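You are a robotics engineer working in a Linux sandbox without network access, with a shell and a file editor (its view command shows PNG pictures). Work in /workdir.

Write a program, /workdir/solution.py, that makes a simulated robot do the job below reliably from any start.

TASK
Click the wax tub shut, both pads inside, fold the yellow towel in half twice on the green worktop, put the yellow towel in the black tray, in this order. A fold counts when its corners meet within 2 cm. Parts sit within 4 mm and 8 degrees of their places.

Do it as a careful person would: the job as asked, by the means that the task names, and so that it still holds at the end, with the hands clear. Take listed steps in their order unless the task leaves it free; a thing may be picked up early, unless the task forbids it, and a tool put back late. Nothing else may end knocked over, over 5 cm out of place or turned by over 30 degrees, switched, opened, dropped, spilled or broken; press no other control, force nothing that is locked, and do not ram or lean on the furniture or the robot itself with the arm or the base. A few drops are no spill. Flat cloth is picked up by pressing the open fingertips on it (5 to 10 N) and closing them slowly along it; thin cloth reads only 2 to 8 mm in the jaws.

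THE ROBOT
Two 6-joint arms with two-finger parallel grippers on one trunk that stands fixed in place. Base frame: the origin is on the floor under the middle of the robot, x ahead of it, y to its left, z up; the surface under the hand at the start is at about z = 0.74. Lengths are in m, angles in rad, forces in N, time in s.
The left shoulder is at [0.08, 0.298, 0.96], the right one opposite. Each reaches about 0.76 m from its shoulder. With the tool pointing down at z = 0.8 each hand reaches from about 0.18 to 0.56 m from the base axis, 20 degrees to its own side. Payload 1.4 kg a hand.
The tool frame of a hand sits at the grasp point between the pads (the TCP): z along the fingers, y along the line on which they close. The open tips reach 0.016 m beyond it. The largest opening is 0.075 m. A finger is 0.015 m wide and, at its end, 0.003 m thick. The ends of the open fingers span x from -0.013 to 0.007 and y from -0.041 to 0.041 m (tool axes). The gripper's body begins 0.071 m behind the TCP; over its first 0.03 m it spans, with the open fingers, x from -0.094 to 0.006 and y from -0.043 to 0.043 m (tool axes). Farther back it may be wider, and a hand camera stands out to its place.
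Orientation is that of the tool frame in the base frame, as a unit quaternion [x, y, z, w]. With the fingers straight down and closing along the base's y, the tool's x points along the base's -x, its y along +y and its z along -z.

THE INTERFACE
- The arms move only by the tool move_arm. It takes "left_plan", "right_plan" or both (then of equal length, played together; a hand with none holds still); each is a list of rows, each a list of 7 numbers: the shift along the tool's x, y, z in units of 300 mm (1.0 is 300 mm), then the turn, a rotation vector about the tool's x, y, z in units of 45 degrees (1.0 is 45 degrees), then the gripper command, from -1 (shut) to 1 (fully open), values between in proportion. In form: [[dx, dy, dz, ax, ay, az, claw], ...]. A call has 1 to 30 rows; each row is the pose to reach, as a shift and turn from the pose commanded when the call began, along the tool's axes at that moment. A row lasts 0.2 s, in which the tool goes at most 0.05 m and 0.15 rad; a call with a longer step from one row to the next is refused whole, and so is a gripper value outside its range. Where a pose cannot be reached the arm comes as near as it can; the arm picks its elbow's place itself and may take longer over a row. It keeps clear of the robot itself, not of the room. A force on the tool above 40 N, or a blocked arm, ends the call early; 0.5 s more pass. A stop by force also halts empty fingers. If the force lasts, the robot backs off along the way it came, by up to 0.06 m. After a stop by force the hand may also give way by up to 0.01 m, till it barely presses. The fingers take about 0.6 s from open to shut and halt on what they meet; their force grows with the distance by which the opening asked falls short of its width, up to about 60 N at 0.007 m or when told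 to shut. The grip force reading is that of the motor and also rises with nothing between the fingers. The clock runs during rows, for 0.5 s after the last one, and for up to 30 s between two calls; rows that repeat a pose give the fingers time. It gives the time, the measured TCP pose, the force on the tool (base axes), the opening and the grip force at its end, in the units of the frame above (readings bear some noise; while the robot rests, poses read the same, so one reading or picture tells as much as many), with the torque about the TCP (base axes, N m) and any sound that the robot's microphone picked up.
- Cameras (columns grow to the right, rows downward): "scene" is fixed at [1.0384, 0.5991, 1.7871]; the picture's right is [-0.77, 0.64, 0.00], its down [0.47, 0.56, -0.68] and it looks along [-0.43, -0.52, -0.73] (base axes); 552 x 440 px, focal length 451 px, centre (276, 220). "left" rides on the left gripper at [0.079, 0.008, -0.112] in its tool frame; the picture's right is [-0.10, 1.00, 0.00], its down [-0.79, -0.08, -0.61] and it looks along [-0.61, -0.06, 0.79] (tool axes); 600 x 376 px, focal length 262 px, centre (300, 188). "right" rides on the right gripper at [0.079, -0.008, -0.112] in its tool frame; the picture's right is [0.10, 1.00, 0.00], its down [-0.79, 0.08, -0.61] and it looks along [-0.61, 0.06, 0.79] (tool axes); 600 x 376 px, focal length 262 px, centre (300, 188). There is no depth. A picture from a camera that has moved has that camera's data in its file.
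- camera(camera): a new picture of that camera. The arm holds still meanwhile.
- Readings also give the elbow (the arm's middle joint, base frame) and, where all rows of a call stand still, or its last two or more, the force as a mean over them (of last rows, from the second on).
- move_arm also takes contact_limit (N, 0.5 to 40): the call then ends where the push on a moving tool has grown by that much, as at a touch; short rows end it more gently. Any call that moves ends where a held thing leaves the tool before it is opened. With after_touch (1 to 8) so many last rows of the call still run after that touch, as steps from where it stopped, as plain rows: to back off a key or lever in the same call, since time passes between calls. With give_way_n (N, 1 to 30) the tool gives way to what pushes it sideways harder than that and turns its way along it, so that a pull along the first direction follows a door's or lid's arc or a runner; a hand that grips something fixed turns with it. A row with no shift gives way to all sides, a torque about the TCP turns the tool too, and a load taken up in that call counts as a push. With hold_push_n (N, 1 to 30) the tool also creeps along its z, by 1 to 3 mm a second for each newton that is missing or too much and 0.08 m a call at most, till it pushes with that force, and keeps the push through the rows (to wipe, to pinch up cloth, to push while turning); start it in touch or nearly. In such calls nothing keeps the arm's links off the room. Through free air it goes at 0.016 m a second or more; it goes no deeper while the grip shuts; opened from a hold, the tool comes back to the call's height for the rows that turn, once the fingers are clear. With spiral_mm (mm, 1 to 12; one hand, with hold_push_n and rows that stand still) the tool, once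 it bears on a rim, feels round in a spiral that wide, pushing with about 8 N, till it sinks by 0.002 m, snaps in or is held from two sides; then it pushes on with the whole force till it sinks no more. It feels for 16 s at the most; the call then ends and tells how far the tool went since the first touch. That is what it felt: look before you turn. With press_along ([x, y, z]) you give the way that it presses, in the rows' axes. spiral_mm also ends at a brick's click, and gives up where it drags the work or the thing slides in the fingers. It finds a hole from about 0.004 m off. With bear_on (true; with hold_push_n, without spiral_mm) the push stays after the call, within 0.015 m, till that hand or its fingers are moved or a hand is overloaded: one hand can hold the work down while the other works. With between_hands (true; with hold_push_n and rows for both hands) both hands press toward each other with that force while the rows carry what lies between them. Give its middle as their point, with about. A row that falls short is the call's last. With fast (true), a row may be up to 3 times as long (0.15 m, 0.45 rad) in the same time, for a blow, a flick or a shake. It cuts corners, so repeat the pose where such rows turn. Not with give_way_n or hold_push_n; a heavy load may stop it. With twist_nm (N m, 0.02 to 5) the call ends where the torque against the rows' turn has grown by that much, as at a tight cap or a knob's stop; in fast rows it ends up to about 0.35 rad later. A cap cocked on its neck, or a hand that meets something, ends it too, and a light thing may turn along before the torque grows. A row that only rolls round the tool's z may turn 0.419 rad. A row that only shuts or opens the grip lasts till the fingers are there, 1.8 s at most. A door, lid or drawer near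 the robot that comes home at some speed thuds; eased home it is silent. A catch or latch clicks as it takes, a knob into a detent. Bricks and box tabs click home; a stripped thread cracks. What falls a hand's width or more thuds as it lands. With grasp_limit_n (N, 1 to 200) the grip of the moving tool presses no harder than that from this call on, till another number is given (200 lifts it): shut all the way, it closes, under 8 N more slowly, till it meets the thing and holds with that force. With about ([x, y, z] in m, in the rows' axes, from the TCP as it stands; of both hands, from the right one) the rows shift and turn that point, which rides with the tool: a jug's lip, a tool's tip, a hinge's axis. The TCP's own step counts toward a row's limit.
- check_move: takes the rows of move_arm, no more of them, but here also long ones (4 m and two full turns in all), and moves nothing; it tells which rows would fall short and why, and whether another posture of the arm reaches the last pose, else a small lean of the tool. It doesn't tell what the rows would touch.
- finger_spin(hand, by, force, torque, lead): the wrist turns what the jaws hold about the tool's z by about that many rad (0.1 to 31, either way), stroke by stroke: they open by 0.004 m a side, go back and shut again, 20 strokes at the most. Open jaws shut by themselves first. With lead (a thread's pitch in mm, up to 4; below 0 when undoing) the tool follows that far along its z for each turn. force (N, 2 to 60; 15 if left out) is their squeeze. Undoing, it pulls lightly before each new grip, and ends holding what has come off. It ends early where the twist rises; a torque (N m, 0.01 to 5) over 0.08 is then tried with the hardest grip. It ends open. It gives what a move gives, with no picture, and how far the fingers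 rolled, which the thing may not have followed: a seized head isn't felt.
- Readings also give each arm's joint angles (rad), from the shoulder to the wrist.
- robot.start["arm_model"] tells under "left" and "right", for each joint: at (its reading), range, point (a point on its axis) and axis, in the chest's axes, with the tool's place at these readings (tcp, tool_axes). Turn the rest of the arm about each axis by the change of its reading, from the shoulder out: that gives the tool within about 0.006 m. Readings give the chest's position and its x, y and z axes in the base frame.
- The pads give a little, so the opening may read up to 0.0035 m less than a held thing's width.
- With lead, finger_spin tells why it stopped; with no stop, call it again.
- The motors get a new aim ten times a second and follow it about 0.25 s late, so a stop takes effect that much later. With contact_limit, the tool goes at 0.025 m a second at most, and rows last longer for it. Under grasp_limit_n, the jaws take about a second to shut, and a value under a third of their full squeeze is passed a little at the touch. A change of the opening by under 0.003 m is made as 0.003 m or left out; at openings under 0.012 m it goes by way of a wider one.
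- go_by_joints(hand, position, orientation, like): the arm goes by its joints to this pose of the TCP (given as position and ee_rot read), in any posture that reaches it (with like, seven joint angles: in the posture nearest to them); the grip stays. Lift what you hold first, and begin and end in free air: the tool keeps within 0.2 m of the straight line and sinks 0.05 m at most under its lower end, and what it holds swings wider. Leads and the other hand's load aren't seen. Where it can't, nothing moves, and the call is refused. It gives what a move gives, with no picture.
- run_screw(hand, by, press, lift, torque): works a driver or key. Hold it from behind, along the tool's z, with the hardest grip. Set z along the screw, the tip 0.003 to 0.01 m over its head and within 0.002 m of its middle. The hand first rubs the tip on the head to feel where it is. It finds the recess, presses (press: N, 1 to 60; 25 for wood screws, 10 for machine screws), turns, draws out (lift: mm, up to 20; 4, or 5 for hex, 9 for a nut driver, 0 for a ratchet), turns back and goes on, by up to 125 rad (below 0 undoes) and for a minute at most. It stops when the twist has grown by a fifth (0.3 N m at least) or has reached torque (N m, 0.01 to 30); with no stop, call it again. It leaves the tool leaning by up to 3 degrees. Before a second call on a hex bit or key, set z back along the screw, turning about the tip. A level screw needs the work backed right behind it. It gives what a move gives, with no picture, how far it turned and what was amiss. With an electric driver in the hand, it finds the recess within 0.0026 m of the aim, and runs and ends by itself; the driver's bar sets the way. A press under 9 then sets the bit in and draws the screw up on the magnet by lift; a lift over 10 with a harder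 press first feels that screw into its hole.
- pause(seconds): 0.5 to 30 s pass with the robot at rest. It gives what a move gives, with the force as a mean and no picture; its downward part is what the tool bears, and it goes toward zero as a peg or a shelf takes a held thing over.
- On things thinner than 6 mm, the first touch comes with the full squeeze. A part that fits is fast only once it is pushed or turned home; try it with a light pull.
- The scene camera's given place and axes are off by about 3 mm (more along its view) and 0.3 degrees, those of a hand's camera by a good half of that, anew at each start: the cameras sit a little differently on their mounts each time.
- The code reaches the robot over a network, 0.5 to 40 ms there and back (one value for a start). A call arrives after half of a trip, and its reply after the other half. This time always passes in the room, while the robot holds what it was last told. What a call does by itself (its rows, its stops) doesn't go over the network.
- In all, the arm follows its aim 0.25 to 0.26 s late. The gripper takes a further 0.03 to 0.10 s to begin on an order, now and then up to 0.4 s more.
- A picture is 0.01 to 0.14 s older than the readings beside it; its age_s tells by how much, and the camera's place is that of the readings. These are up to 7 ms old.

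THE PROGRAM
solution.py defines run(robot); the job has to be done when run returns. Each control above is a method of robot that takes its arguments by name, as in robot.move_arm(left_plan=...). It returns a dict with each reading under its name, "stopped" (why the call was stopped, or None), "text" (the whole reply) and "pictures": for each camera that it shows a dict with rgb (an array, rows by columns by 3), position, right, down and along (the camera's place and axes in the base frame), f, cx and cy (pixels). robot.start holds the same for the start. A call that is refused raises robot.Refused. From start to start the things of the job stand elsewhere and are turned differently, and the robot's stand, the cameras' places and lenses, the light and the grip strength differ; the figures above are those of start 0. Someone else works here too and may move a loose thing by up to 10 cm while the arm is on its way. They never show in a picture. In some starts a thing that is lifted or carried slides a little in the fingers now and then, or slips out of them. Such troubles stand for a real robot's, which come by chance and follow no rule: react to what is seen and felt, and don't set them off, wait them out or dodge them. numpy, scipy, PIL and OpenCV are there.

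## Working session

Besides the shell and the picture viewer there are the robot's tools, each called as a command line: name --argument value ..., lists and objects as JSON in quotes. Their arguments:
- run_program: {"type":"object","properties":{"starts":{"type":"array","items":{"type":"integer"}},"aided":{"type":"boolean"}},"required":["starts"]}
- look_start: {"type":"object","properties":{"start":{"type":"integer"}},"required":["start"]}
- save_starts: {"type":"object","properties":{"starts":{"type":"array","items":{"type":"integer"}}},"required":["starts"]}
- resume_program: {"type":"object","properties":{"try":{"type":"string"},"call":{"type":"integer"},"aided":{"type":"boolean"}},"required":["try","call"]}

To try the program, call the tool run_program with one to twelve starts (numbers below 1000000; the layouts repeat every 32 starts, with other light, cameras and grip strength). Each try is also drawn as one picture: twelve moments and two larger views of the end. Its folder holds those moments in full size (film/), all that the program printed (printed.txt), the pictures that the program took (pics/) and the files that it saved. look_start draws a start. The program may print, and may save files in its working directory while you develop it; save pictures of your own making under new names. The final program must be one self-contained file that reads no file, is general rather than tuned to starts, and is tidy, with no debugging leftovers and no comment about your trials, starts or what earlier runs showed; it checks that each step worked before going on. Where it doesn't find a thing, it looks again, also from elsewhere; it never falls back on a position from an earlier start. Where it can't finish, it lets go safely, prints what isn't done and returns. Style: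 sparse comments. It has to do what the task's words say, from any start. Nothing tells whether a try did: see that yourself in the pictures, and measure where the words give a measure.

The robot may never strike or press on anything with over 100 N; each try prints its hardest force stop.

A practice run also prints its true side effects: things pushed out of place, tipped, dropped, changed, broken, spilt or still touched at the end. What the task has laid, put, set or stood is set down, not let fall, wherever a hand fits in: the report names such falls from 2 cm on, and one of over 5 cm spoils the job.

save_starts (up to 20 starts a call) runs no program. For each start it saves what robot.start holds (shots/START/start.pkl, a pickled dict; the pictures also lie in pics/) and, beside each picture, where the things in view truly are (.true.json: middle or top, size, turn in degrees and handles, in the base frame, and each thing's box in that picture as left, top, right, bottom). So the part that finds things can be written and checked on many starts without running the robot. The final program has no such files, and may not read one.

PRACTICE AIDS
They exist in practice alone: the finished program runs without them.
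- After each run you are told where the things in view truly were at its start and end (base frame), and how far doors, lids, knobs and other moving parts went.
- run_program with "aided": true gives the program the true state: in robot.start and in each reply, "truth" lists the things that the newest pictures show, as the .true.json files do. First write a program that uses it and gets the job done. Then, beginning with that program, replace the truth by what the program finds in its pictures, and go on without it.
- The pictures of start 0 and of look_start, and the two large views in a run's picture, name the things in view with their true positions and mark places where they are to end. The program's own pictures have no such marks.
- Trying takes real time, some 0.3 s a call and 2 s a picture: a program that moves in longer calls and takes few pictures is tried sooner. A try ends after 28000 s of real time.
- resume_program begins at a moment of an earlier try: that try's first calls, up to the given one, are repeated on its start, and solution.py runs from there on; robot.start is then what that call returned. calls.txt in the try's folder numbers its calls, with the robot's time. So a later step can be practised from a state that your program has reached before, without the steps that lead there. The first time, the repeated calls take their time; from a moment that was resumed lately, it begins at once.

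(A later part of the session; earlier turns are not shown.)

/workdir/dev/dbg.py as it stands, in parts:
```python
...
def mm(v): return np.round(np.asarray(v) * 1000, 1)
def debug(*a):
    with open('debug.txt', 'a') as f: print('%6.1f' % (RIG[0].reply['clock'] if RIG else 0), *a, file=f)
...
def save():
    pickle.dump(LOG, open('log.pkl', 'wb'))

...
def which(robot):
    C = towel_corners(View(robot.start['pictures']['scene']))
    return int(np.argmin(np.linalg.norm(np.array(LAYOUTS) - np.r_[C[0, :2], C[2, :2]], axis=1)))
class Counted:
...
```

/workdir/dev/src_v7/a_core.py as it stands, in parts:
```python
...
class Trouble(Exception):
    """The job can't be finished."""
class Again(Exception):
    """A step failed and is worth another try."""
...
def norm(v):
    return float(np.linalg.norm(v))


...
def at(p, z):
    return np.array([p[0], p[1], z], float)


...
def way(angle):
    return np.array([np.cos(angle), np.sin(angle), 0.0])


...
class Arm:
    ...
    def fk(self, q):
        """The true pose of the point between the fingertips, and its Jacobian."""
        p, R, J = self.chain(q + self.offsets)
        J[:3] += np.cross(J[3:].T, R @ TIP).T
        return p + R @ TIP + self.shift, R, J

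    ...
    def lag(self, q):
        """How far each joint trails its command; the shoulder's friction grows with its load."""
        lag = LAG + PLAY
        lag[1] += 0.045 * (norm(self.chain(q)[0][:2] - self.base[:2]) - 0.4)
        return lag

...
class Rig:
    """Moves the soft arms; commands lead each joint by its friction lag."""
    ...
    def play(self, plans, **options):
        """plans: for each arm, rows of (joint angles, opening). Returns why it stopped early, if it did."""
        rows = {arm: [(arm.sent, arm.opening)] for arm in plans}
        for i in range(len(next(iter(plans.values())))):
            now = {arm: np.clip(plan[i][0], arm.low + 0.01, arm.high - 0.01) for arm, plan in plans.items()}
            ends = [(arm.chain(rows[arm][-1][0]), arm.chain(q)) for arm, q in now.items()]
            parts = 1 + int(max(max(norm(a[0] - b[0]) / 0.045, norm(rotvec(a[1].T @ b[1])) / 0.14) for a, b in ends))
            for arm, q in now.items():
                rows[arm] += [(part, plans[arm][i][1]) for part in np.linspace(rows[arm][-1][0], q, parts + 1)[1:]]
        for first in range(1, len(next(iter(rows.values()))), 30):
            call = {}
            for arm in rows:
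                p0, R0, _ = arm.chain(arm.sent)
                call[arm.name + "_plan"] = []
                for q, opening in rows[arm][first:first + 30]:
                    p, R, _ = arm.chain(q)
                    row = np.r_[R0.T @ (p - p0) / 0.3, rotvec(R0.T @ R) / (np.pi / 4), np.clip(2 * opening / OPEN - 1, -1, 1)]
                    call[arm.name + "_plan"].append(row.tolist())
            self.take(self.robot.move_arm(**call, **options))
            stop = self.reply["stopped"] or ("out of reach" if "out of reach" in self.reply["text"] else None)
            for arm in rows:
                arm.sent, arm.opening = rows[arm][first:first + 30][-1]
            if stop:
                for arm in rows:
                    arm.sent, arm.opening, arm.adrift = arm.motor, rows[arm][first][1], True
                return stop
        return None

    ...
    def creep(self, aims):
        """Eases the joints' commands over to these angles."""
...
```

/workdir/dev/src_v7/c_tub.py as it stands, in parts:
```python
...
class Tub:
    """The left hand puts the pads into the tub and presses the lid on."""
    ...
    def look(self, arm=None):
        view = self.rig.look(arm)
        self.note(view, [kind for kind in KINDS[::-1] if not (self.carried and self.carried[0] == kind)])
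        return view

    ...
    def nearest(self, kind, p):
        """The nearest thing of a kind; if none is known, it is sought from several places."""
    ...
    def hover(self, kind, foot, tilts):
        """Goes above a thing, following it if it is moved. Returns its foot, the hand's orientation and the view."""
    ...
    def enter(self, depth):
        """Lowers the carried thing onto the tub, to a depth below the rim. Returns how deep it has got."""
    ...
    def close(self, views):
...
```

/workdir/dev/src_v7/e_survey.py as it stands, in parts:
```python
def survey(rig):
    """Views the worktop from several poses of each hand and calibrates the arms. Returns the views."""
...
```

```bash
cd /workdir && python3 - <<'EOF'
from PIL import Image, ImageDraw
d='runs/140_start1066/pics/'
fs='131 135 138 149 160 175 186 191 194 208 213 217 234 239 245'.split()
im=Image.new('RGB',(1500,3*300))
for k,f in enumerate(fs):
    i=Image.open(d+f+'_left.png').convert('RGB').crop((150,0,450,300))
    ImageDraw.Draw(i).text((3,3),f,fill=(255,0,255)); im.paste(i,((k%5)*300,(k//5)*300))
im.save('/tmp/a.png')
EOF
sed -n '150,225p' runs/140_start1066/calls.txt | tr '\n' ';' | sed 's/move_arm/m/g'
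```

```text
150 129.1 s pause;151 129.1 s camera;152 130.5 s m;153 131.7 s pause;154 131.8 s camera;155 133.5 s m;156 134.7 s m;157 135.8 s m;158 136.7 s m;159 137.6 s m;160 139.1 s m;161 140.5 s m;162 141.7 s pause;163 141.7 s camera;164 141.7 s check_move;165 141.8 s check_move;166 144.7 s m;167 145.9 s pause;168 145.9 s camera;169 147.5 s m;170 148.7 s pause;171 148.8 s camera;172 150.3 s m;173 151.4 s m;174 152.4 s m;175 153.3 s m;176 154.2 s m;177 155.1 s m;178 156.7 s m;179 158.0 s m;180 159.5 s m;181 161.2 s m;182 162.4 s pause;183 162.4 s camera;184 162.5 s check_move;185 162.5 s check_move;186 164.0 s m;187 165.2 s pause;188 165.2 s camera;189 166.9 s m;190 168.1 s pause;191 168.1 s camera;192 169.4 s m;193 170.6 s m;194 171.9 s m;195 173.4 s m;196 175.3 s m;197 176.3 s m;198 177.2 s m;199 178.1 s m;200 179.2 s m;201 180.8 s m;202 182.3 s m;203 184.0 s m;204 185.7 s m;205 186.9 s pause;206 186.9 s camera;207 187.0 s check_move;208 187.0 s check_move;209 188.3 s m;210 189.6 s pause;211 189.6 s camera;212 189.7 s camera;213 189.8 s check_move;214 189.8 s check_move;215 190.9 s m;216 192.1 s pause;217 192.1 s camera;218 192.2 s camera;219 195.7 s m;220 197.8 s m;221 199.6 s m;222 200.5 s m;223 202.4 s m;224 202.4 s camera;225 202.6 s check_move;
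```

View /tmp/a.png

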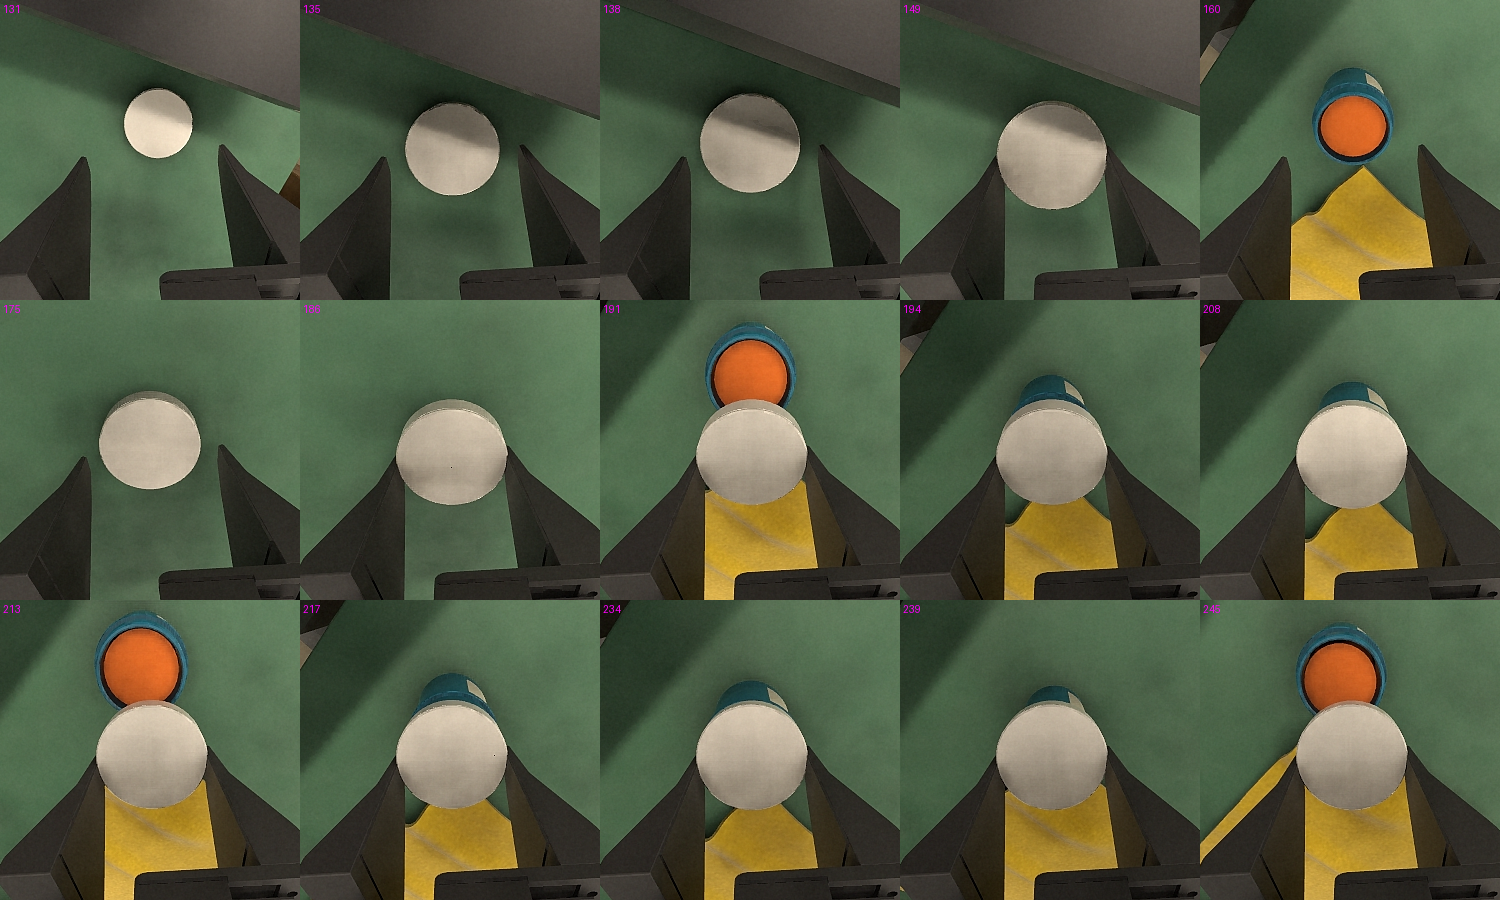

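```bash
cd /workdir && cat > dev/t36.py <<'EOF'
import sys,glob,re,numpy as np
num=lambda s: np.array(s.split(),float)
rows=[]
for d in sorted(sum([glob.glob('/workdir/runs/%s_*'%a) for a in sys.argv[1].split(',')],[])):
    try: L=open(d+'/debug.txt').read().split('\n')
    except: continue
    for i,l in enumerate(L):
        if ' entered ' in l:
            h=[x for x in L[i+1:i+4] if ' held lid' in x]
            if not h: continue
            al=[x for x in L[:i] if ' align ' in x][-1]; a2=[x for x in L[:i] if ' align2 ' in x][-1]
            m=re.findall(r'\[(.*?)\]',al); mouth=num(m[1])[2]+65
            hm=re.findall(r'\[(.*?)\]',h[-1]); F=num(re.findall(r'F \[(.*?)\]',l)[0])
            true=num(hm[2]) if len(hm)>2 else np.full(3,np.nan); tt=re.findall(r'TRUE \[(.*?)\]',a2); tt=num(tt[0]) if tt else np.full(3,np.nan)
            nxt=L[i+1:i+14]; k=[j for j,x in enumerate(nxt) if ' align ' in x or ' shut ' in x or 'AGAIN' in x]; nxt=nxt[:k[0]] if k else nxt
            rows.append((mouth-num(hm[0])[2],d[14:],805-true[2],mouth-805,np.linalg.norm(true[:2]-tt[:2]),F[2],re.findall(r'tilt (\S+)',h[-1]),re.findall(r'press (\d+)',' '.join(nxt))[-1:],'snap' in ' '.join(nxt)))
rows.sort()
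print(len(rows),'depth mean/sd',np.mean([r[0] for r in rows]).round(1),np.std([r[0] for r in rows]).round(1))
for r in rows[:int(sys.argv[2])]: print('%5.1f %-14s true %5.1f mouthz %4.1f off %4.1f Fz %5.1f'%r[:6],*r[6:])
print('not snapped:'); 
for r in rows[int(sys.argv[2]):]:
    if not r[8]: print('%5.1f %-14s true %5.1f mouthz %4.1f off %4.1f Fz %5.1f'%r[:6],*r[6:])
EOF
python3 dev/t36.py 09?,1?? 22; grep -E "entered|held lid|align|press|snap" runs/141_start1066/debug.txt | tail -14 | cut -c1-170
```

```text
73 depth mean/sd 5.2 13.2
-34.0 136_start1046  true -26.0 mouthz  1.1 off 28.4 Fz   9.5 ['7'] [] False
-33.2 111_start1020  true -28.0 mouthz  1.4 off 26.2 Fz   7.7 ['5'] [] False
-33.1 115_start356   true -34.0 mouthz -0.9 off 28.2 Fz   7.8 ['0'] [] False
-31.2 113_start1020  true -30.0 mouthz  1.0 off 29.7 Fz   9.4 ['1'] [] False
-28.3 115_start376   true -28.0 mouthz -0.9 off 22.6 Fz   9.6 ['3'] [] False
-27.4 136_start1046  true -27.0 mouthz  0.5 off 29.1 Fz  10.0 ['5'] [] False
-27.0 115_start376   true -25.0 mouthz -0.9 off 22.6 Fz  10.7 ['3'] [] False
-25.8 113_start354   true -25.0 mouthz  1.5 off 23.8 Fz  10.2 ['1'] [] False
-25.3 115_start376   true  -9.0 mouthz  0.8 off 34.5 Fz   5.3 ['1'] [] False
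  2.0 136_start1046  true   2.0 mouthz  0.8 off  1.4 Fz  10.7 ['2'] [] False
  5.2 113_start1016  true   4.0 mouthz -2.7 off  8.2 Fz  11.5 ['3'] ['32'] False
  5.6 114_start1016  true   3.0 mouthz -0.7 off  5.1 Fz   6.6 ['2'] ['32'] False
  6.1 114_start216   true   3.0 mouthz  0.8 off  3.0 Fz   5.1 ['2'] ['14'] True
  6.1 115_start376   true   1.0 mouthz -0.1 off  3.2 Fz  10.1 ['1'] ['8'] True
  6.2 113_start216   true   3.0 mouthz  1.4 off  5.0 Fz   4.8 ['2'] ['20'] True
  6.4 113_start1016  true   5.0 mouthz -2.9 off  5.4 Fz  10.7 ['4'] ['32'] False
  7.8 115_start376   true   2.0 mouthz  2.5 off 11.2 Fz   3.6 ['2'] ['32'] False
  7.9 125_start431   true  14.0 mouthz -3.5 off  2.2 Fz  11.5 ['4'] ['8'] True
  8.4 115_start378   true   9.0 mouthz  0.4 off  1.0 Fz   1.5 ['2'] ['8'] True
  8.4 118_start396   true   9.0 mouthz  0.9 off  0.0 Fz   0.9 ['1'] ['14'] True
  8.7 114_start211   true  10.0 mouthz -9.4 off  1.0 Fz   0.2 ['1'] ['14'] True
  8.8 125_start430   true   8.0 mouthz  0.3 off  1.0 Fz   1.8 ['1'] ['14'] True
not snapped:
 14.3 125_start433   true  13.0 mouthz -1.0 off  3.0 Fz   1.7 ['1'] [] False
 110.2 held lid [203.7 369.3 762.8] 0.83 [-1.4  1.3  9.7] TRUE [208. 362. 763.] tilt 0
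 140.6 held lid [377.6 328.2 761.4] 0.86 [-0.8  1.4  8.5] TRUE [378. 323. 764.] tilt 0
 144.8 held lid [280.8 116.4 834.4] 0.89 [-0.1  2.1  8.5] TRUE [280. 114. 835.] tilt 1
 144.8 align [259.3 137.1 740.5] [259.9 136.9 740.5] 0.72 TRUE [260. 134. 740.] tilt 0 tilt 0.0
 147.7 held lid [256.9 138.5 818.8] 0.89 [-0.1  2.1  8.7] TRUE [256. 137. 819.] tilt 1
 147.7 align2 [259.5 136.  740.5] 0.38 TRUE [260. 134. 740.] tilt 0
 153.0 entered | l tip [258.4 133.8 804.8] F [0.2 1.  0.9] w 58.5 g 44
 154.2 held lid [259.8 135.3 796.3] 0.88 [-0.4  2.   8.5] TRUE [259. 134. 795.] tilt 2
 155.2 press 8 | l tip [258.  134.2 800.7] F [-0.1 -0.8  8.4] w 58.5 g 43
 156.1 TEXT ['heard: snap']
 156.1 press 14 | l tip [257.9 134.3 798.9] F [ 0.7  0.  15.2] w 58.5 g 43
 177.5 pressed | l tip [326.6  81.7 746.1] F [-0.1 -0.5 10.2] w 36.0 g 0 | r tip [ 332.2 -232.7  741.5] F [ 0.1  0.9 10.8] w 36.0 g 0
 226.7 pressed | r tip [ 412.8 -232.5  742.4] F [3.  0.3 7.9] w 48.5 g 0
 267.2 pressed | r tip [ 389.9 -216.5  747.6] F [ 1.5  0.4 10.7] w 64.3 g 0
```

```bash
cd /workdir && sed -n '/held lid/,/MARK first/p' runs/136_start1046/debug.txt | cut -c1-200; echo; sed -n '/held lid/,/MARK first/p' runs/125_start433/debug.txt | cut -c1-200 | tail -14
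```

```text
 114.9 held lid [334.  373.4 762.7] 0.91 [ 0.4 -0.7  7.7] TRUE [336. 373. 764.] tilt 0
 118.7 held lid [326.4 537.2 837.2] 0.84 [-0.3 -0.6  7.1] TRUE [325. 536. 836.] tilt 0
 118.7 align [308.3 513.6 741.2] [308.6 513.9 741.1] 0.71 TRUE [308. 513. 740.] tilt 0 tilt 0.0
 121.5 held lid [305.  510.4 818.5] 0.85 [-0.1 -0.7  7. ] TRUE [305. 509. 818.] tilt 1
 121.5 align2 [307.1 514.7 741.2] 0.36 TRUE [308. 513. 740.] tilt 0
 134.2 entered | l tip [305.9 513.8 808.6] F [-3.6 -3.2  9.5] w 58.1 g 40
 135.4 held lid [305.6 513.4 804.9] 0.7 [ 0.6 -0.2  3.4] TRUE [306. 511. 798.] tilt 6
 138.4 held lid [329.  532.2 840.1] 0.69 [ 0.8 -0.3  3.6] TRUE [330. 531. 831.] tilt 7
 138.4 align [307.3 514.6 740.5] [307.8 514.9 740.5] 0.72 TRUE [308. 513. 740.] tilt 0 tilt 0.0
 141.3 held lid [306.7 513.6 819.8] 0.71 [ 0.9 -0.2  3.6] TRUE [308. 513. 812.] tilt 7
 141.3 align2 [307.1 514.9 740.5] 0.47 TRUE [308. 513. 740.] tilt 0
 158.0 entered | l tip [310.1 517.5 808.3] F [-2.5 -1.5 10. ] w 58.1 g 39
 159.2 held lid [311.3 517.2 798. ] 0.81 [-1.3 -1.   9.7] TRUE [310. 515. 797.] tilt 6
 161.9 held lid [331.8 533.4 832.9] 0.79 [-0.8 -1.   9.5] TRUE [330. 532. 832.] tilt 5
 161.9 align [307.1 514.1 740.8] [307.6 514.3 740.8] 0.73 TRUE [308. 513. 740.] tilt 0 tilt 0.0
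 164.8 held lid [306.  512.3 819. ] 0.74 [-0.7 -1.2  9.7] TRUE [305. 511. 819.] tilt 5
 164.8 align2 [306.5 514.6 740.8] 0.4 TRUE [308. 513. 740.] tilt 0
 175.5 entered | l tip [307.3 516.5 811.4] F [-3.4 -3.8 10.7] w 58.1 g 38
 176.7 held lid [307.3 516.2 803.8] 0.85 [-0.  -0.3  7.5] TRUE [307. 514. 803.] tilt 2
 176.7 AGAIN the lid doesn't snap on
 188.3 shut [-5.5 -8.8 51.4] 0.14 TRUE [373. 322. 740.] tilt 0
 188.3 inspect [309.7 514.  739.7] 0.94 TRUE [308. 513. 740.] tilt 0 65.0 0.97 [[0.785, 0.801, 0]]
 194.7 pick lid [370.1 323.2 737.5] [371.7 322.6 738.8] 0.97 TRUE [373. 322. 740.] tilt 0 tilt 0.0
 197.1 pick lid [371.7 322.6 738.8] [371.6 322.4 738.6] 0.99 TRUE [373. 322. 740.] tilt 0 tilt 0.0
 198.9 floor 3.3 | l tip [368.2 321.5 741.9] F [-1.  -1.8  8.7] w 74.9 g 0
 201.9 settled [-0.7 -0.4 -1.6] | l tip [370.9 322.  744.9] F [ 1.3  0.4 -1.3] w 74.9 g 0
 206.2 held lid [371.4 321.3 762.2] 0.85 [-0.4 -0.7  6.5] TRUE [373. 321. 764.] tilt 0
 210.4 held lid [329.3 536.6 838.6] 0.82 [-0.9 -0.4  5.5] TRUE [328. 536. 837.] tilt 1
 210.4 align [308.6 513.1 741.1] [309.1 513.3 741.1] 0.74 TRUE [308. 513. 740.] tilt 0 tilt 0.0
 213.2 held lid [306.1 511.4 818.2] 0.82 [-0.8 -0.6  5.6] TRUE [306. 510. 818.] tilt 1
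 213.2 align2 [307.  515.3 741.1] 0.4 TRUE [308. 513. 740.] tilt 0
 219.1 entered | l tip [306.6 515.  801.4] F [-1.  -0.5  0. ] w 57.7 g 44
 220.3 held lid [308.1 515.7 795.4] 0.84 [-1.3 -0.5  5.7] TRUE [308. 513. 795.] tilt 0
 221.2 press 8 | l tip [306.5 514.9 798.8] F [ 1.5  1.7 10. ] w 57.7 g 45
 222.2 TEXT ['heard: snap']
 222.2 press 14 | l tip [306.9 514.8 797.4] F [ 0.8  1.8 15.8] w 57.7 g 44
 227.7 shut [ 2.6  1.8 51.5] 0.94 TRUE [308. 513. 792.] tilt 0
 227.7 MARK first_fold 209

 122.7 held lid [317.9 303.8 762.5] 0.87 [ 0.4 -0.9  6.8] TRUE [321. 304. 764.] tilt 0
 128.2 held lid [530.4 281.8 838. ] 0.71 [ 1.5 -1.8  6.5] TRUE [531. 285. 839.] tilt 1
 128.2 align [532.1 257.2 739. ] [532.1 257.1 739. ] 0.7 TRUE [532. 261. 740.] tilt 0 tilt 0.0
 131.1 held lid [530.1 256.2 818.7] 0.81 [ 1.4 -1.7  6.5] TRUE [530. 256. 820.] tilt 0
 131.1 align2 [533.7 263.  739. ] 0.32 TRUE [532. 261. 740.] tilt 0
 142.7 TEXT ['heard: snap']
 142.7 entered | l tip [532.3 262.2 796.2] F [-3.2 -1.4  1.7] w 58.3 g 43
 143.9 held lid [534.5 261.  789.7] 0.66 [ 1.6 -1.5  6.5] TRUE [535. 261. 792.] tilt 1
 149.7 shut [ 0.1  2.5 52.7] 0.76 TRUE [535. 261. 792.] tilt 0
 149.7 MARK first_fold 134
```

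```bash
cd /workdir && grep -h "shifts" runs/125_*/debug.txt runs/136_*/debug.txt runs/141_*/debug.txt | tr '\n' ';'; cat > src/f_lid.py <<'EOF'

OFF = [np.zeros(3)]
_settle = Rig.settle
def settle(self, goals, **k): return _settle(self, {a: g + OFF[0] for a, g in goals.items()}, **k)
Rig.settle = settle
def state(rig, tag):
    rig.look(rig.left); T = list(rig.truth); rig.look(); T += list(rig.truth)
    g = lambda n: next(('%s t%s' % (mm([*t['centre'][:2], t['foot_top_z'][0]]), t['tilt']) for t in T if t['name'] == n), '?')
    debug('STATE', tag, 'tub', g('wax tub'), 'lid', g('tub lid'), 'tip', mm(rig.left.p), 'snap' * rig.snapped)
def back_off(rig, arm):
    arc = arm.fk(arm.q)[2][:3, 1]
    rig.creep({arm: arm.motor - np.eye(6)[1] * (0.016 / -arc[2] + arm.lag(arm.q))})
def run(robot):
    robot = Counted(robot); rig = Rig(robot); k = which(robot); rng = np.random.default_rng(k)
    tub = Tub(rig); arm = rig.left
    cap = tub.cap
    def trial():
        for n in range(3):
            a = rng.uniform(0, 6.28); OFF[0] = way(a) * 0.0028 * (n != 2)
            try: depth = tub.enter(0.01)
            finally: OFF[0] = np.zeros(3)
            state(rig, 'entered %d depth %.1f' % (n, depth * 1000))
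            if rig.snapped: raise Trouble('snapped')
            if (k + trial.count) % 2:
                back_off(rig, arm); state(rig, 'slow')
            tub.hover('tub', at(tub.nearest('tub', arm.p), tub.level), [tub.tilt]); state(rig, 'away')
        trial.count += 1
        raise Again('next') if trial.count < 2 else Trouble('done')
    trial.count = 0
    tub.cap = trial
    try: tub.close(survey(rig))
    except (Trouble, Again) as e: print(e)
EOF
./mk.sh src/c_tub.py src/d_towel.py src/e_survey.py src/f_lid.py
```

```text
 171.2 shifts [0.]; 194.5 shifts [0.]; 173.7 shifts [11.9]; 216.8 shifts [ 0.  22.1]; 171.0 shifts [13.9]; 190.2 shifts [0.]; 168.8 shifts [0.]; 169.5 shifts [ 15.3 138.5]; 208.1 shifts [0.]; 188.2 shifts [0.]; 182.4 shifts [17.3]; 263.9 shifts [ 12.6 280.5]; 214.2 shifts [11.]; 254.6 shifts [  8.7 297.4]; 186.0 shifts [22.7]; 195.9 shifts [0.];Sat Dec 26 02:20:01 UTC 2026
```

run_program --starts '[522,534,527,520,521,523]' --aided true

```text
start 522: the program ran to its end; ended at 307 s after 374 calls; force stops 0; side effects: wax lid is still touched; picture: runs/142_start522/film.png
truly, at the start (base frame, m): wax tub middle [0.26, 0.135, 0.772], turned 89.0 degrees; wax pad middle [0.366, 0.168, 0.748], turned 50.0 degrees; wax pad middle [0.507, 0.201, 0.748], turned -69.0 degrees; tub lid middle [0.209, 0.361, 0.747], turned -91.0 degrees; yellow towel middle [0.499, -0.065, 0.744], its own corners [[0.315, 0.097, 0.744], [0.327, -0.246, 0.743], [0.684, -0.236, 0.745], [0.669, 0.119, 0.744]], 98% lying open; green worktop top [0.502, -0.1, 0.74], turned -90.0 degrees; black tray top [0.36, -0.45, 0.744], turned -90.0 degrees; black tray middle [0.36, -0.45, 0.76], turned -90.0 degrees
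truly, at the end (base frame, m): wax tub middle [0.269, 0.13, 0.772], turned 84.0 degrees; wax pad middle [0.268, 0.131, 0.793], turned -61.0 degrees; tub lid middle [0.283, 0.118, 0.844], turned -151.0 degrees; yellow towel middle [0.499, -0.065, 0.744], its own corners [[0.315, 0.097, 0.744], [0.327, -0.246, 0.743], [0.684, -0.236, 0.745], [0.669, 0.119, 0.744]], 98% lying open; green worktop top [0.502, -0.1, 0.74], turned -90.0 degrees; black tray top [0.36, -0.45, 0.744], turned -90.0 degrees; black tray middle [0.36, -0.45, 0.76], turned -90.0 degrees
done

start 534: the program ran to its end; ended at 284 s after 343 calls; force stops 0; side effects: wax lid is still touched; picture: runs/142_start534/film.png
truly, at the start (base frame, m): wax tub middle [0.308, 0.513, 0.772], turned -179.0 degrees; wax pad middle [0.348, 0.246, 0.748], turned 36.0 degrees; wax pad middle [0.491, 0.424, 0.748], turned 131.0 degrees; tub lid middle [0.335, 0.374, 0.747], turned -47.0 degrees; yellow towel middle [0.431, 0.003, 0.744], its own corners [[0.233, 0.148, 0.744], [0.276, -0.192, 0.743], [0.631, -0.151, 0.745], [0.584, 0.202, 0.744]], 98% lying open; green worktop top [0.502, 0.0, 0.74], turned -90.0 degrees; black tray top [0.36, -0.35, 0.744], turned -90.0 degrees
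truly, at the end (base frame, m): wax tub middle [0.313, 0.516, 0.772], turned -177.0 degrees; wax pad middle [0.314, 0.516, 0.793], turned 90.0 degrees; tub lid middle [0.329, 0.529, 0.842], turned -14.0 degrees; yellow towel middle [0.431, 0.003, 0.744], its own corners [[0.233, 0.148, 0.744], [0.276, -0.192, 0.743], [0.631, -0.151, 0.745], [0.584, 0.202, 0.744]], 98% lying open; green worktop top [0.502, 0.0, 0.74], turned -90.0 degrees; black tray top [0.36, -0.35, 0.744], turned -90.0 degrees; black tray middle [0.36, -0.35, 0.76], turned -90.0 degrees; red tray middle [0.26, 0.91, 0.753], turned -90.0 degrees
done

start 527: the program ran to its end; ended at 387 s after 464 calls; force stops 0; side effects: wax lid is still touched; picture: runs/142_start527/film.png
truly, at the start (base frame, m): wax tub middle [0.274, 0.189, 0.772], turned -72.0 degrees; wax pad middle [0.563, 0.268, 0.748], turned 122.0 degrees; wax pad middle [0.241, 0.109, 0.748], turned -9.0 degrees; tub lid middle [0.316, 0.079, 0.747], turned -176.0 degrees; yellow towel middle [0.492, -0.143, 0.744], its own corners [[0.287, -0.008, 0.744], [0.347, -0.346, 0.743], [0.699, -0.286, 0.745], [0.634, 0.064, 0.744]], 98% lying open; green worktop top [0.502, -0.15, 0.74], turned -90.0 degrees; black tray top [0.36, -0.5, 0.744], turned -90.0 degrees; black tray middle [0.36, -0.5, 0.76], turned -90.0 degrees
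truly, at the end (base frame, m): wax tub middle [0.318, 0.171, 0.772], turned -68.0 degrees; wax pad middle [0.318, 0.171, 0.793], turned -158.0 degrees; tub lid middle [0.343, 0.159, 0.847], turned -161.0 degrees; yellow towel middle [0.492, -0.143, 0.744], its own corners [[0.287, -0.008, 0.744], [0.347, -0.346, 0.743], [0.699, -0.286, 0.745], [0.634, 0.064, 0.744]], 98% lying open; green worktop top [0.502, -0.15, 0.74], turned -90.0 degrees; black tray top [0.36, -0.5, 0.744], turned -90.0 degrees; black tray middle [0.36, -0.5, 0.76], turned -90.0 degrees
done

start 520: the program ran to its end; ended at 332 s after 333 calls; force stops 0; side effects: wax lid is still touched; picture: runs/142_start520/film.png
truly, at the start (base frame, m): wax tub middle [0.557, 0.339, 0.772], turned 72.0 degrees; wax pad middle [0.404, 0.113, 0.748], turned 67.0 degrees; wax pad middle [0.491, 0.164, 0.748], turned -9.0 degrees; tub lid middle [0.35, 0.249, 0.747], turned 66.0 degrees; yellow towel middle [0.513, -0.146, 0.744], its own corners [[0.32, 0.005, 0.744], [0.352, -0.336, 0.743], [0.708, -0.306, 0.745], [0.672, 0.048, 0.744]], 97% lying open; green worktop top [0.602, -0.15, 0.74], turned -90.0 degrees; black tray top [0.46, -0.5, 0.744], turned -90.0 degrees
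truly, at the end (base frame, m): wax tub middle [0.557, 0.339, 0.773], turned 75.0 degrees; tub lid middle [0.558, 0.339, 0.8], turned -177.0 degrees; yellow towel middle [0.513, -0.146, 0.744], its own corners [[0.32, 0.005, 0.744], [0.352, -0.336, 0.743], [0.708, -0.306, 0.745], [0.672, 0.048, 0.744]], 97% lying open; green worktop top [0.602, -0.15, 0.74], turned -90.0 degrees; black tray top [0.46, -0.5, 0.744], turned -90.0 degrees; black tray middle [0.46, -0.5, 0.76], turned -90.0 degrees; folded gray t-shirt middle [0.646, 0.778, 0.749], turned -91.0 degrees
snapped

start 521: the program ran to its end; ended at 297 s after 331 calls; force stops 0; side effects: wax lid is still touched; picture: runs/142_start521/film.png
truly, at the start (base frame, m): wax tub middle [0.337, 0.311, 0.772], turned 58.0 degrees; wax pad middle [0.194, 0.422, 0.748], turned -1.0 degrees; wax pad middle [0.479, 0.297, 0.748], turned -117.0 degrees; tub lid middle [0.306, 0.437, 0.747], turned -92.0 degrees; yellow towel middle [0.501, 0.014, 0.744], its own corners [[0.3, 0.155, 0.744], [0.351, -0.185, 0.743], [0.704, -0.135, 0.745], [0.649, 0.216, 0.744]], 97% lying open; green worktop top [0.502, 0.0, 0.74], turned -90.0 degrees; black tray top [0.36, -0.35, 0.744], turned -90.0 degrees; black tray middle [0.36, -0.35, 0.76], turned -90.0 degrees
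truly, at the end (base frame, m): wax tub middle [0.336, 0.31, 0.772], turned 60.0 degrees; wax pad middle [0.336, 0.309, 0.793], turned -16.0 degrees; tub lid middle [0.364, 0.309, 0.847], turned -121.0 degrees; yellow towel middle [0.501, 0.014, 0.744], its own corners [[0.3, 0.155, 0.744], [0.351, -0.185, 0.743], [0.704, -0.135, 0.745], [0.649, 0.216, 0.744]], 97% lying open; green worktop top [0.502, 0.0, 0.74], turned -90.0 degrees; black tray top [0.36, -0.35, 0.744], turned -90.0 degrees; black tray middle [0.36, -0.35, 0.76], turned -90.0 degrees
done

start 523: the program ran to its end; ended at 450 s after 506 calls; force stops 0; side effects: wax lid is still touched; picture: runs/142_start523/film.png
truly, at the start (base frame, m): wax tub middle [0.314, 0.168, 0.772], turned -32.0 degrees; wax pad middle [0.527, 0.285, 0.748], turned -125.0 degrees; wax pad middle [0.435, 0.248, 0.748], turned 85.0 degrees; tub lid middle [0.469, 0.447, 0.747], turned 31.0 degrees; yellow towel middle [0.502, -0.023, 0.744], its own corners [[0.306, 0.124, 0.744], [0.345, -0.217, 0.743], [0.7, -0.178, 0.745], [0.656, 0.175, 0.744]], 98% lying open; green worktop top [0.552, -0.05, 0.74], turned -90.0 degrees; black tray top [0.41, -0.4, 0.744], turned -90.0 degrees; black tray middle [0.41, -0.4, 0.76], turned -90.0 degrees
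truly, at the end (base frame, m): wax tub middle [0.338, 0.218, 0.772], turned -19.0 degrees; wax pad middle [0.339, 0.218, 0.793], turned -64.0 degrees; wax pad middle [0.339, 0.218, 0.777], turned 76.0 degrees; tub lid middle [0.367, 0.211, 0.846], turned -10.0 degrees; yellow towel middle [0.502, -0.023, 0.744], its own corners [[0.306, 0.124, 0.744], [0.345, -0.217, 0.743], [0.7, -0.178, 0.745], [0.656, 0.175, 0.744]], 98% lying open; green worktop top [0.552, -0.05, 0.74], turned -90.0 degrees; black tray top [0.41, -0.4, 0.744], turned -90.0 degrees; black tray middle [0.41, -0.4, 0.76], turned -90.0 degrees
done
```

```bash
cd /workdir && ls runs | tail -5 && for d in runs/142_*; do echo $d; grep STATE $d/debug.txt; done
```

```text
142_start521
142_start522
142_start523
142_start527
142_start534
runs/142_start520
 140.8 STATE entered 0 depth 3.1 tub [558. 339. 740.] t0 lid [555. 342. 804.] t1 tip [554.8 341.1 806.9] 
 144.1 STATE away tub [558. 339. 740.] t0 lid [553. 306. 840.] t0 tip [553.9 306.6 844.5] 
 158.7 STATE entered 1 depth 3.4 tub [558. 339. 740.] t0 lid [561. 341. 804.] t0 tip [560.5 340.  806.9] 
 161.9 STATE away tub [558. 339. 740.] t0 lid [553. 303. 835.] t0 tip [553.6 303.6 839.2] 
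 176.2 STATE entered 2 depth 12.3 tub [557. 340. 740.] t0 lid [558. 340. 793.] t1 tip [556.7 339.3 797.7] 
 179.2 STATE away tub [556. 340. 740.] t0 lid [554. 305. 839.] t0 tip [554.4 305.7 843. ] 
 233.2 STATE entered 0 depth 2.6 tub [556. 340. 740.] t0 lid [557. 337. 804.] t2 tip [556.  340.1 806.4] 
 236.1 STATE slow tub [556. 340. 740.] t0 lid [562. 338. 819.] t2 tip [560.5 340.9 823.5] 
 238.8 STATE away tub [556. 340. 740.] t0 lid [544. 372. 838.] t1 tip [542.9 374.7 841. ] 
 255.0 STATE entered 1 depth 2.9 tub [556. 340. 740.] t0 lid [561. 337. 804.] t1 tip [559.5 341.3 805.9] 
 258.0 STATE slow tub [556. 340. 740.] t0 lid [564. 338. 815.] t2 tip [562.9 341.9 819.5] 
 260.9 STATE away tub [556. 340. 740.] t0 lid [546. 367. 838.] t0 tip [545.3 370.9 841.5] 
 276.9 STATE entered 2 depth 11.5 tub [555. 340. 740.] t0 lid [555. 340. 794.] t1 tip [554.1 343.4 797.5] 
 279.9 STATE slow tub [557. 340. 740.] t0 lid [559. 340. 808.] t0 tip [558.4 344.1 810.8] 
 331.6 STATE entered 0 depth 15.1 tub [557. 339. 740.] t1 lid [558. 339. 792.] t1 tip [555.1 343.2 795.6] snap
runs/142_start521
 163.5 STATE entered 0 depth 2.4 tub [336. 312. 739.] t2 lid [337. 311. 802.] t2 tip [342.5 312.2 807.4] 
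 167.0 STATE slow tub [336. 312. 740.] t0 lid [345. 312. 816.] t1 tip [349.9 313.3 822.9] 
 169.5 STATE away tub [336. 312. 740.] t0 lid [362. 313. 839.] t0 tip [367.  314.6 844.3] 
 191.8 STATE entered 1 depth 2.2 tub [337. 312. 740.] t1 lid [336. 314. 804.] t1 tip [341.1 316.2 808.2] 
 195.3 STATE slow tub [336. 312. 740.] t0 lid [344. 314. 816.] t3 tip [349.4 316.4 824. ] 
 197.9 STATE away tub [336. 312. 740.] t0 lid [361. 314. 838.] t1 tip [365.8 315.8 844.6] 
 215.5 STATE entered 2 depth 8.7 tub [337. 312. 740.] t0 lid [337. 312. 796.] t0 tip [341.4 313.6 801.5] 
 219.0 STATE slow tub [341. 312. 740.] t0 lid [346. 312. 809.] t3 tip [351.  314.1 817.3] 
 221.4 STATE away tub [341. 312. 740.] t0 lid [362. 313. 838.] t1 tip [366.4 314.7 844.2] 
 261.8 STATE entered 0 depth 9.4 tub [341. 311. 740.] t0 lid [341. 311. 795.] t1 tip [344.  311.9 801.5] 
 264.5 STATE away tub [340. 311. 740.] t0 lid [368. 312. 838.] t0 tip [371.6 313.5 842.9] 
 277.3 STATE entered 1 depth 9.9 tub [339. 310. 740.] t0 lid [338. 310. 794.] t2 tip [341.4 310.6 801.1] 
 280.3 STATE away tub [338. 310. 740.] t0 lid [372. 312. 837.] t1 tip [375.5 313.7 842.9] 
 294.0 STATE entered 2 depth 10.6 tub [337. 310. 740.] t0 lid [337. 310. 793.] t2 tip [340.4 311.1 800.2] 
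 296.7 STATE away tub [336. 310. 740.] t0 lid [364. 309. 839.] t1 tip [368.  310.5 844.4] 
runs/142_start522
 167.0 STATE entered 0 depth 8.6 tub [261. 135. 740.] t0 lid [261. 135. 796.] t2 tip [262.5 133.7 804.6] 
 169.7 STATE away tub [260. 136. 740.] t0 lid [282. 121. 835.] t1 tip [282.  120.2 842.7] 
 189.6 STATE entered 1 depth 1.7 tub [260. 135. 740.] t1 lid [259. 137. 804.] t1 tip [259.9 136.9 810. ] 
 192.5 STATE away tub [260. 136. 740.] t0 lid [285. 116. 832.] t3 tip [285.3 114.7 841.4] 
 204.3 STATE entered 2 depth 9.0 tub [260. 136. 740.] t0 lid [260. 136. 795.] t1 tip [259.9 135.1 803.3] 
 207.0 STATE away tub [259. 136. 740.] t0 lid [281. 118. 835.] t2 tip [281.  117.4 843.3] 
 256.2 STATE entered 0 depth 11.8 tub [260. 137. 740.] t0 lid [260. 137. 792.] t3 tip [261.3 135.5 800. ] 
 259.7 STATE slow tub [264. 134. 740.] t0 lid [267. 131. 807.] t2 tip [268.3 129.5 814.7] 
 262.3 STATE away tub [264. 134. 740.] t0 lid [279. 121. 836.] t2 tip [279.9 120.2 843.4] 
 281.4 STATE entered 1 depth 2.0 tub [264. 134. 740.] t0 lid [260. 134. 803.] t1 tip [260.5 132.8 808.2] 
 284.9 STATE slow tub [264. 134. 740.] t0 lid [267. 129. 815.] t5 tip [267.8 126.8 824.7] 
 287.4 STATE away tub [264. 134. 740.] t0 lid [283. 119. 835.] t3 tip [283.4 117.5 843.3] 
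 301.1 STATE entered 2 depth 10.1 tub [264. 134. 740.] t0 lid [264. 134. 792.] t2 tip [264.4 132.5 800. ] 
 304.5 STATE slow tub [269. 130. 740.] t0 lid [271. 128. 804.] t5 tip [271.3 126.6 814. ] 
 307.2 STATE away tub [269. 130. 740.] t0 lid [283. 118. 834.] t3 tip [283.6 116.2 842.7] 
runs/142_start523
 143.1 STATE entered 0 depth 1.6 tub [313. 166. 739.] t3 lid [315. 166. 803.] t2 tip [318.6 164.1 810.3] 
 146.3 STATE slow tub [314. 168. 740.] t0 lid [324. 163. 813.] t9 tip [327.7 159.4 825.2] 
 196.9 STATE entered 0 depth 5.7 tub [314. 168. 740.] t0 lid [317. 166. 798.] t6 tip [318.9 164.6 805.8] 
 200.2 STATE slow tub [314. 168. 740.] t0 lid [324. 163. 814.] t4 tip [325.8 160.8 820.5] 
 202.7 STATE away tub [314. 168. 740.] t0 lid [340. 158. 833.] t6 tip [341.  156.  842.1] 
 218.8 STATE entered 1 depth 1.4 tub [315. 167. 739.] t2 lid [316. 168. 803.] t1 tip [318.2 166.3 808.2] 
 222.1 STATE slow tub [314. 167. 740.] t0 lid [323. 165. 818.] t2 tip [324.7 162.6 823.4] 
 224.5 STATE away tub [314. 167. 740.] t0 lid [340. 157. 837.] t0 tip [340.9 155.1 842. ] 
 238.0 STATE entered 2 depth 9.5 tub [314. 167. 740.] t0 lid [315. 167. 794.] t2 tip [316.2 164.7 799.6] 
 241.3 STATE slow tub [318. 166. 740.] t0 lid [322. 164. 808.] t2 tip [323.4 161.  814.1] 
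 244.0 STATE away tub [318. 166. 740.] t0 lid [339. 155. 837.] t0 tip [340.1 152.3 842.8] 
 292.0 STATE entered 0 depth 7.0 tub [318. 165. 740.] t0 lid [323. 163. 794.] t11 tip [326.1 160.8 803.4] 
 346.2 STATE entered 0 depth 12.1 tub [318. 165. 740.] t0 lid [318. 166. 792.] t2 tip [320.8 162.6 798.7] 
 348.9 STATE away tub [318. 166. 740.] t0 lid [343. 155. 836.] t1 tip [344.1 152.  842.1] 
 367.3 STATE entered 1 depth 10.0 tub [318. 166. 740.] t0 lid [319. 165. 791.] t12 tip [322.4 162.  802.2] 
 411.1 STATE entered 0 depth 9.4 tub [341. 218. 740.] t0 lid [342. 218. 794.] t1 tip [343.4 215.8 798.8] 
 413.8 STATE away tub [340. 218. 740.] t0 lid [367. 213. 838.] t0 tip [368.6 212.1 840.8] 
 430.4 STATE entered 1 depth 1.9 tub [340. 218. 740.] t1 lid [344. 219. 804.] t1 tip [346.4 217.6 806.9] 
 433.2 STATE away tub [340. 218. 740.] t0 lid [368. 212. 839.] t0 tip [369.2 210.1 843. ] 
 447.0 STATE entered 2 depth 9.6 tub [339. 218. 740.] t0 lid [340. 218. 795.] t1 tip [341.7 216.1 799.2] 
 449.7 STATE away tub [338. 218. 740.] t0 lid [367. 211. 838.] t0 tip [368.2 209.8 842.4] 
runs/142_start527
 140.4 STATE entered 0 depth 0.3 tub [273. 190. 740.] t1 lid [270. 189. 803.] t1 tip [266.3 190.9 806.5] 
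 144.1 STATE slow tub [273. 190. 740.] t0 lid [279. 185. 816.] t5 tip [275.3 186.4 822.8] 
 146.7 STATE away tub [273. 190. 740.] t0 lid [297. 176. 838.] t4 tip [292.9 177.8 844.3] 
 165.1 STATE entered 1 depth 4.1 tub [272. 191. 740.] t1 lid [276. 188. 799.] t5 tip [272.7 190.2 805.1] 
 168.8 STATE slow tub [272. 191. 740.] t0 lid [284. 184. 818.] t1 tip [281.7 185.9 820.9] 
 171.4 STATE away tub [272. 191. 740.] t0 lid [297. 177. 839.] t3 tip [294.1 179.4 844.1] 
 190.0 STATE entered 2 depth 5.7 tub [272. 191. 740.] t0 lid [271. 191. 789.] t11 tip [266.7 194.2 799.2] 
 193.8 STATE slow tub [283. 185. 750.] t5 lid [280. 187. 800.] t15 tip [275.7 189.5 812.9] 
 241.9 STATE entered 0 depth 10.3 tub [315. 172. 740.] t0 lid [315. 172. 793.] t1 tip [312.3 173.9 798.3] 
 245.4 STATE slow tub [319. 170. 740.] t0 lid [322. 169. 807.] t2 tip [319.5 170.1 812.3] 
 248.1 STATE away tub [319. 170. 740.] t0 lid [338. 163. 839.] t0 tip [335.5 164.9 842.8] 
 267.2 STATE entered 1 depth 0.1 tub [320. 170. 740.] t0 lid [316. 171. 799.] t5 tip [313.5 172.4 804.9] 
 270.7 STATE slow tub [319. 170. 740.] t0 lid [323. 167. 811.] t8 tip [320.7 169.2 819.7] 
 273.2 STATE away tub [319. 170. 740.] t0 lid [344. 157. 836.] t7 tip [340.7 159.4 844.1] 
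 292.1 STATE entered 2 depth 6.3 tub [319. 170. 740.] t0 lid [322. 169. 796.] t7 tip [319.7 170.4 803.3] 
 295.5 STATE slow tub [319. 170. 740.] t0 lid [328. 166. 812.] t4 tip [325.9 167.2 817.7] 
 298.0 STATE away tub [319. 170. 740.] t0 lid [343. 158. 836.] t6 tip [341.4 159.2 843.3] 
 346.4 STATE entered 0 depth 1.4 tub [320. 172. 739.] t3 lid [321. 170. 803.] t1 tip [318.5 170.4 807.8] 
 349.4 STATE away tub [320. 171. 740.] t0 lid [342. 160. 837.] t1 tip [340.5 161.2 842.4] 
 366.9 STATE entered 1 depth 0.5 tub [320. 170. 740.] t1 lid [317. 172. 803.] t2 tip [316.2 174.2 807.5] 
 370.1 STATE away tub [320. 171. 740.] t0 lid [344. 160. 837.] t3 tip [342.1 162.  843.5] 
 384.3 STATE entered 2 depth 10.1 tub [320. 170. 740.] t0 lid [320. 170. 792.] t2 tip [317.6 171.9 798.1] 
 387.1 STATE away tub [318. 171. 740.] t0 lid [343. 159. 837.] t3 tip [341.2 159.9 842.6] 
runs/142_start534
 143.5 STATE entered 0 depth 1.2 tub [309. 513. 740.] t1 lid [307. 513. 804.] t1 tip [310.7 516.5 810.6] 
 146.3 STATE away tub [309. 513. 740.] t0 lid [330. 527. 834.] t0 tip [333.7 528.6 841. ] 
 164.8 STATE entered 1 depth 6.0 tub [309. 513. 740.] t0 lid [310. 514. 796.] t7 tip [314.3 516.8 807. ] 
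 167.6 STATE away tub [309. 513. 740.] t0 lid [329. 527. 832.] t7 tip [332.9 530.  842.9] 
 185.8 STATE entered 2 depth 10.2 tub [307. 512. 740.] t0 lid [308. 513. 791.] t8 tip [312.2 514.9 803.1] 
 188.6 STATE away tub [307. 512. 740.] t0 lid [328. 530. 829.] t7 tip [332.2 531.8 841.1] 
 233.2 STATE entered 0 depth 0.2 tub [309. 513. 739.] t3 lid [308. 513. 804.] t0 tip [310.9 514.2 809.9] 
 236.4 STATE slow tub [308. 513. 740.] t0 lid [312. 516. 814.] t2 tip [314.5 517.8 821.6] 
 238.8 STATE away tub [308. 513. 740.] t0 lid [331. 527. 834.] t1 tip [333.6 528.1 841.8] 
 256.3 STATE entered 1 depth 0.4 tub [309. 513. 740.] t1 lid [307. 513. 804.] t0 tip [309.6 514.5 809.8] 
 259.6 STATE slow tub [309. 513. 740.] t0 lid [311. 516. 814.] t2 tip [313.6 517.6 821.7] 
 262.0 STATE away tub [309. 513. 740.] t0 lid [331. 531. 834.] t2 tip [333.3 532.1 842.3] 
 278.3 STATE entered 2 depth 10.2 tub [309. 513. 740.] t0 lid [309. 513. 793.] t0 tip [311.1 513.8 800.3] 
 281.5 STATE slow tub [313. 516. 740.] t0 lid [314. 517. 804.] t3 tip [315.8 517.7 811.8] 
 284.1 STATE away tub [313. 516. 740.] t0 lid [329. 529. 834.] t1 tip [331.3 530.7 841.5] 
```

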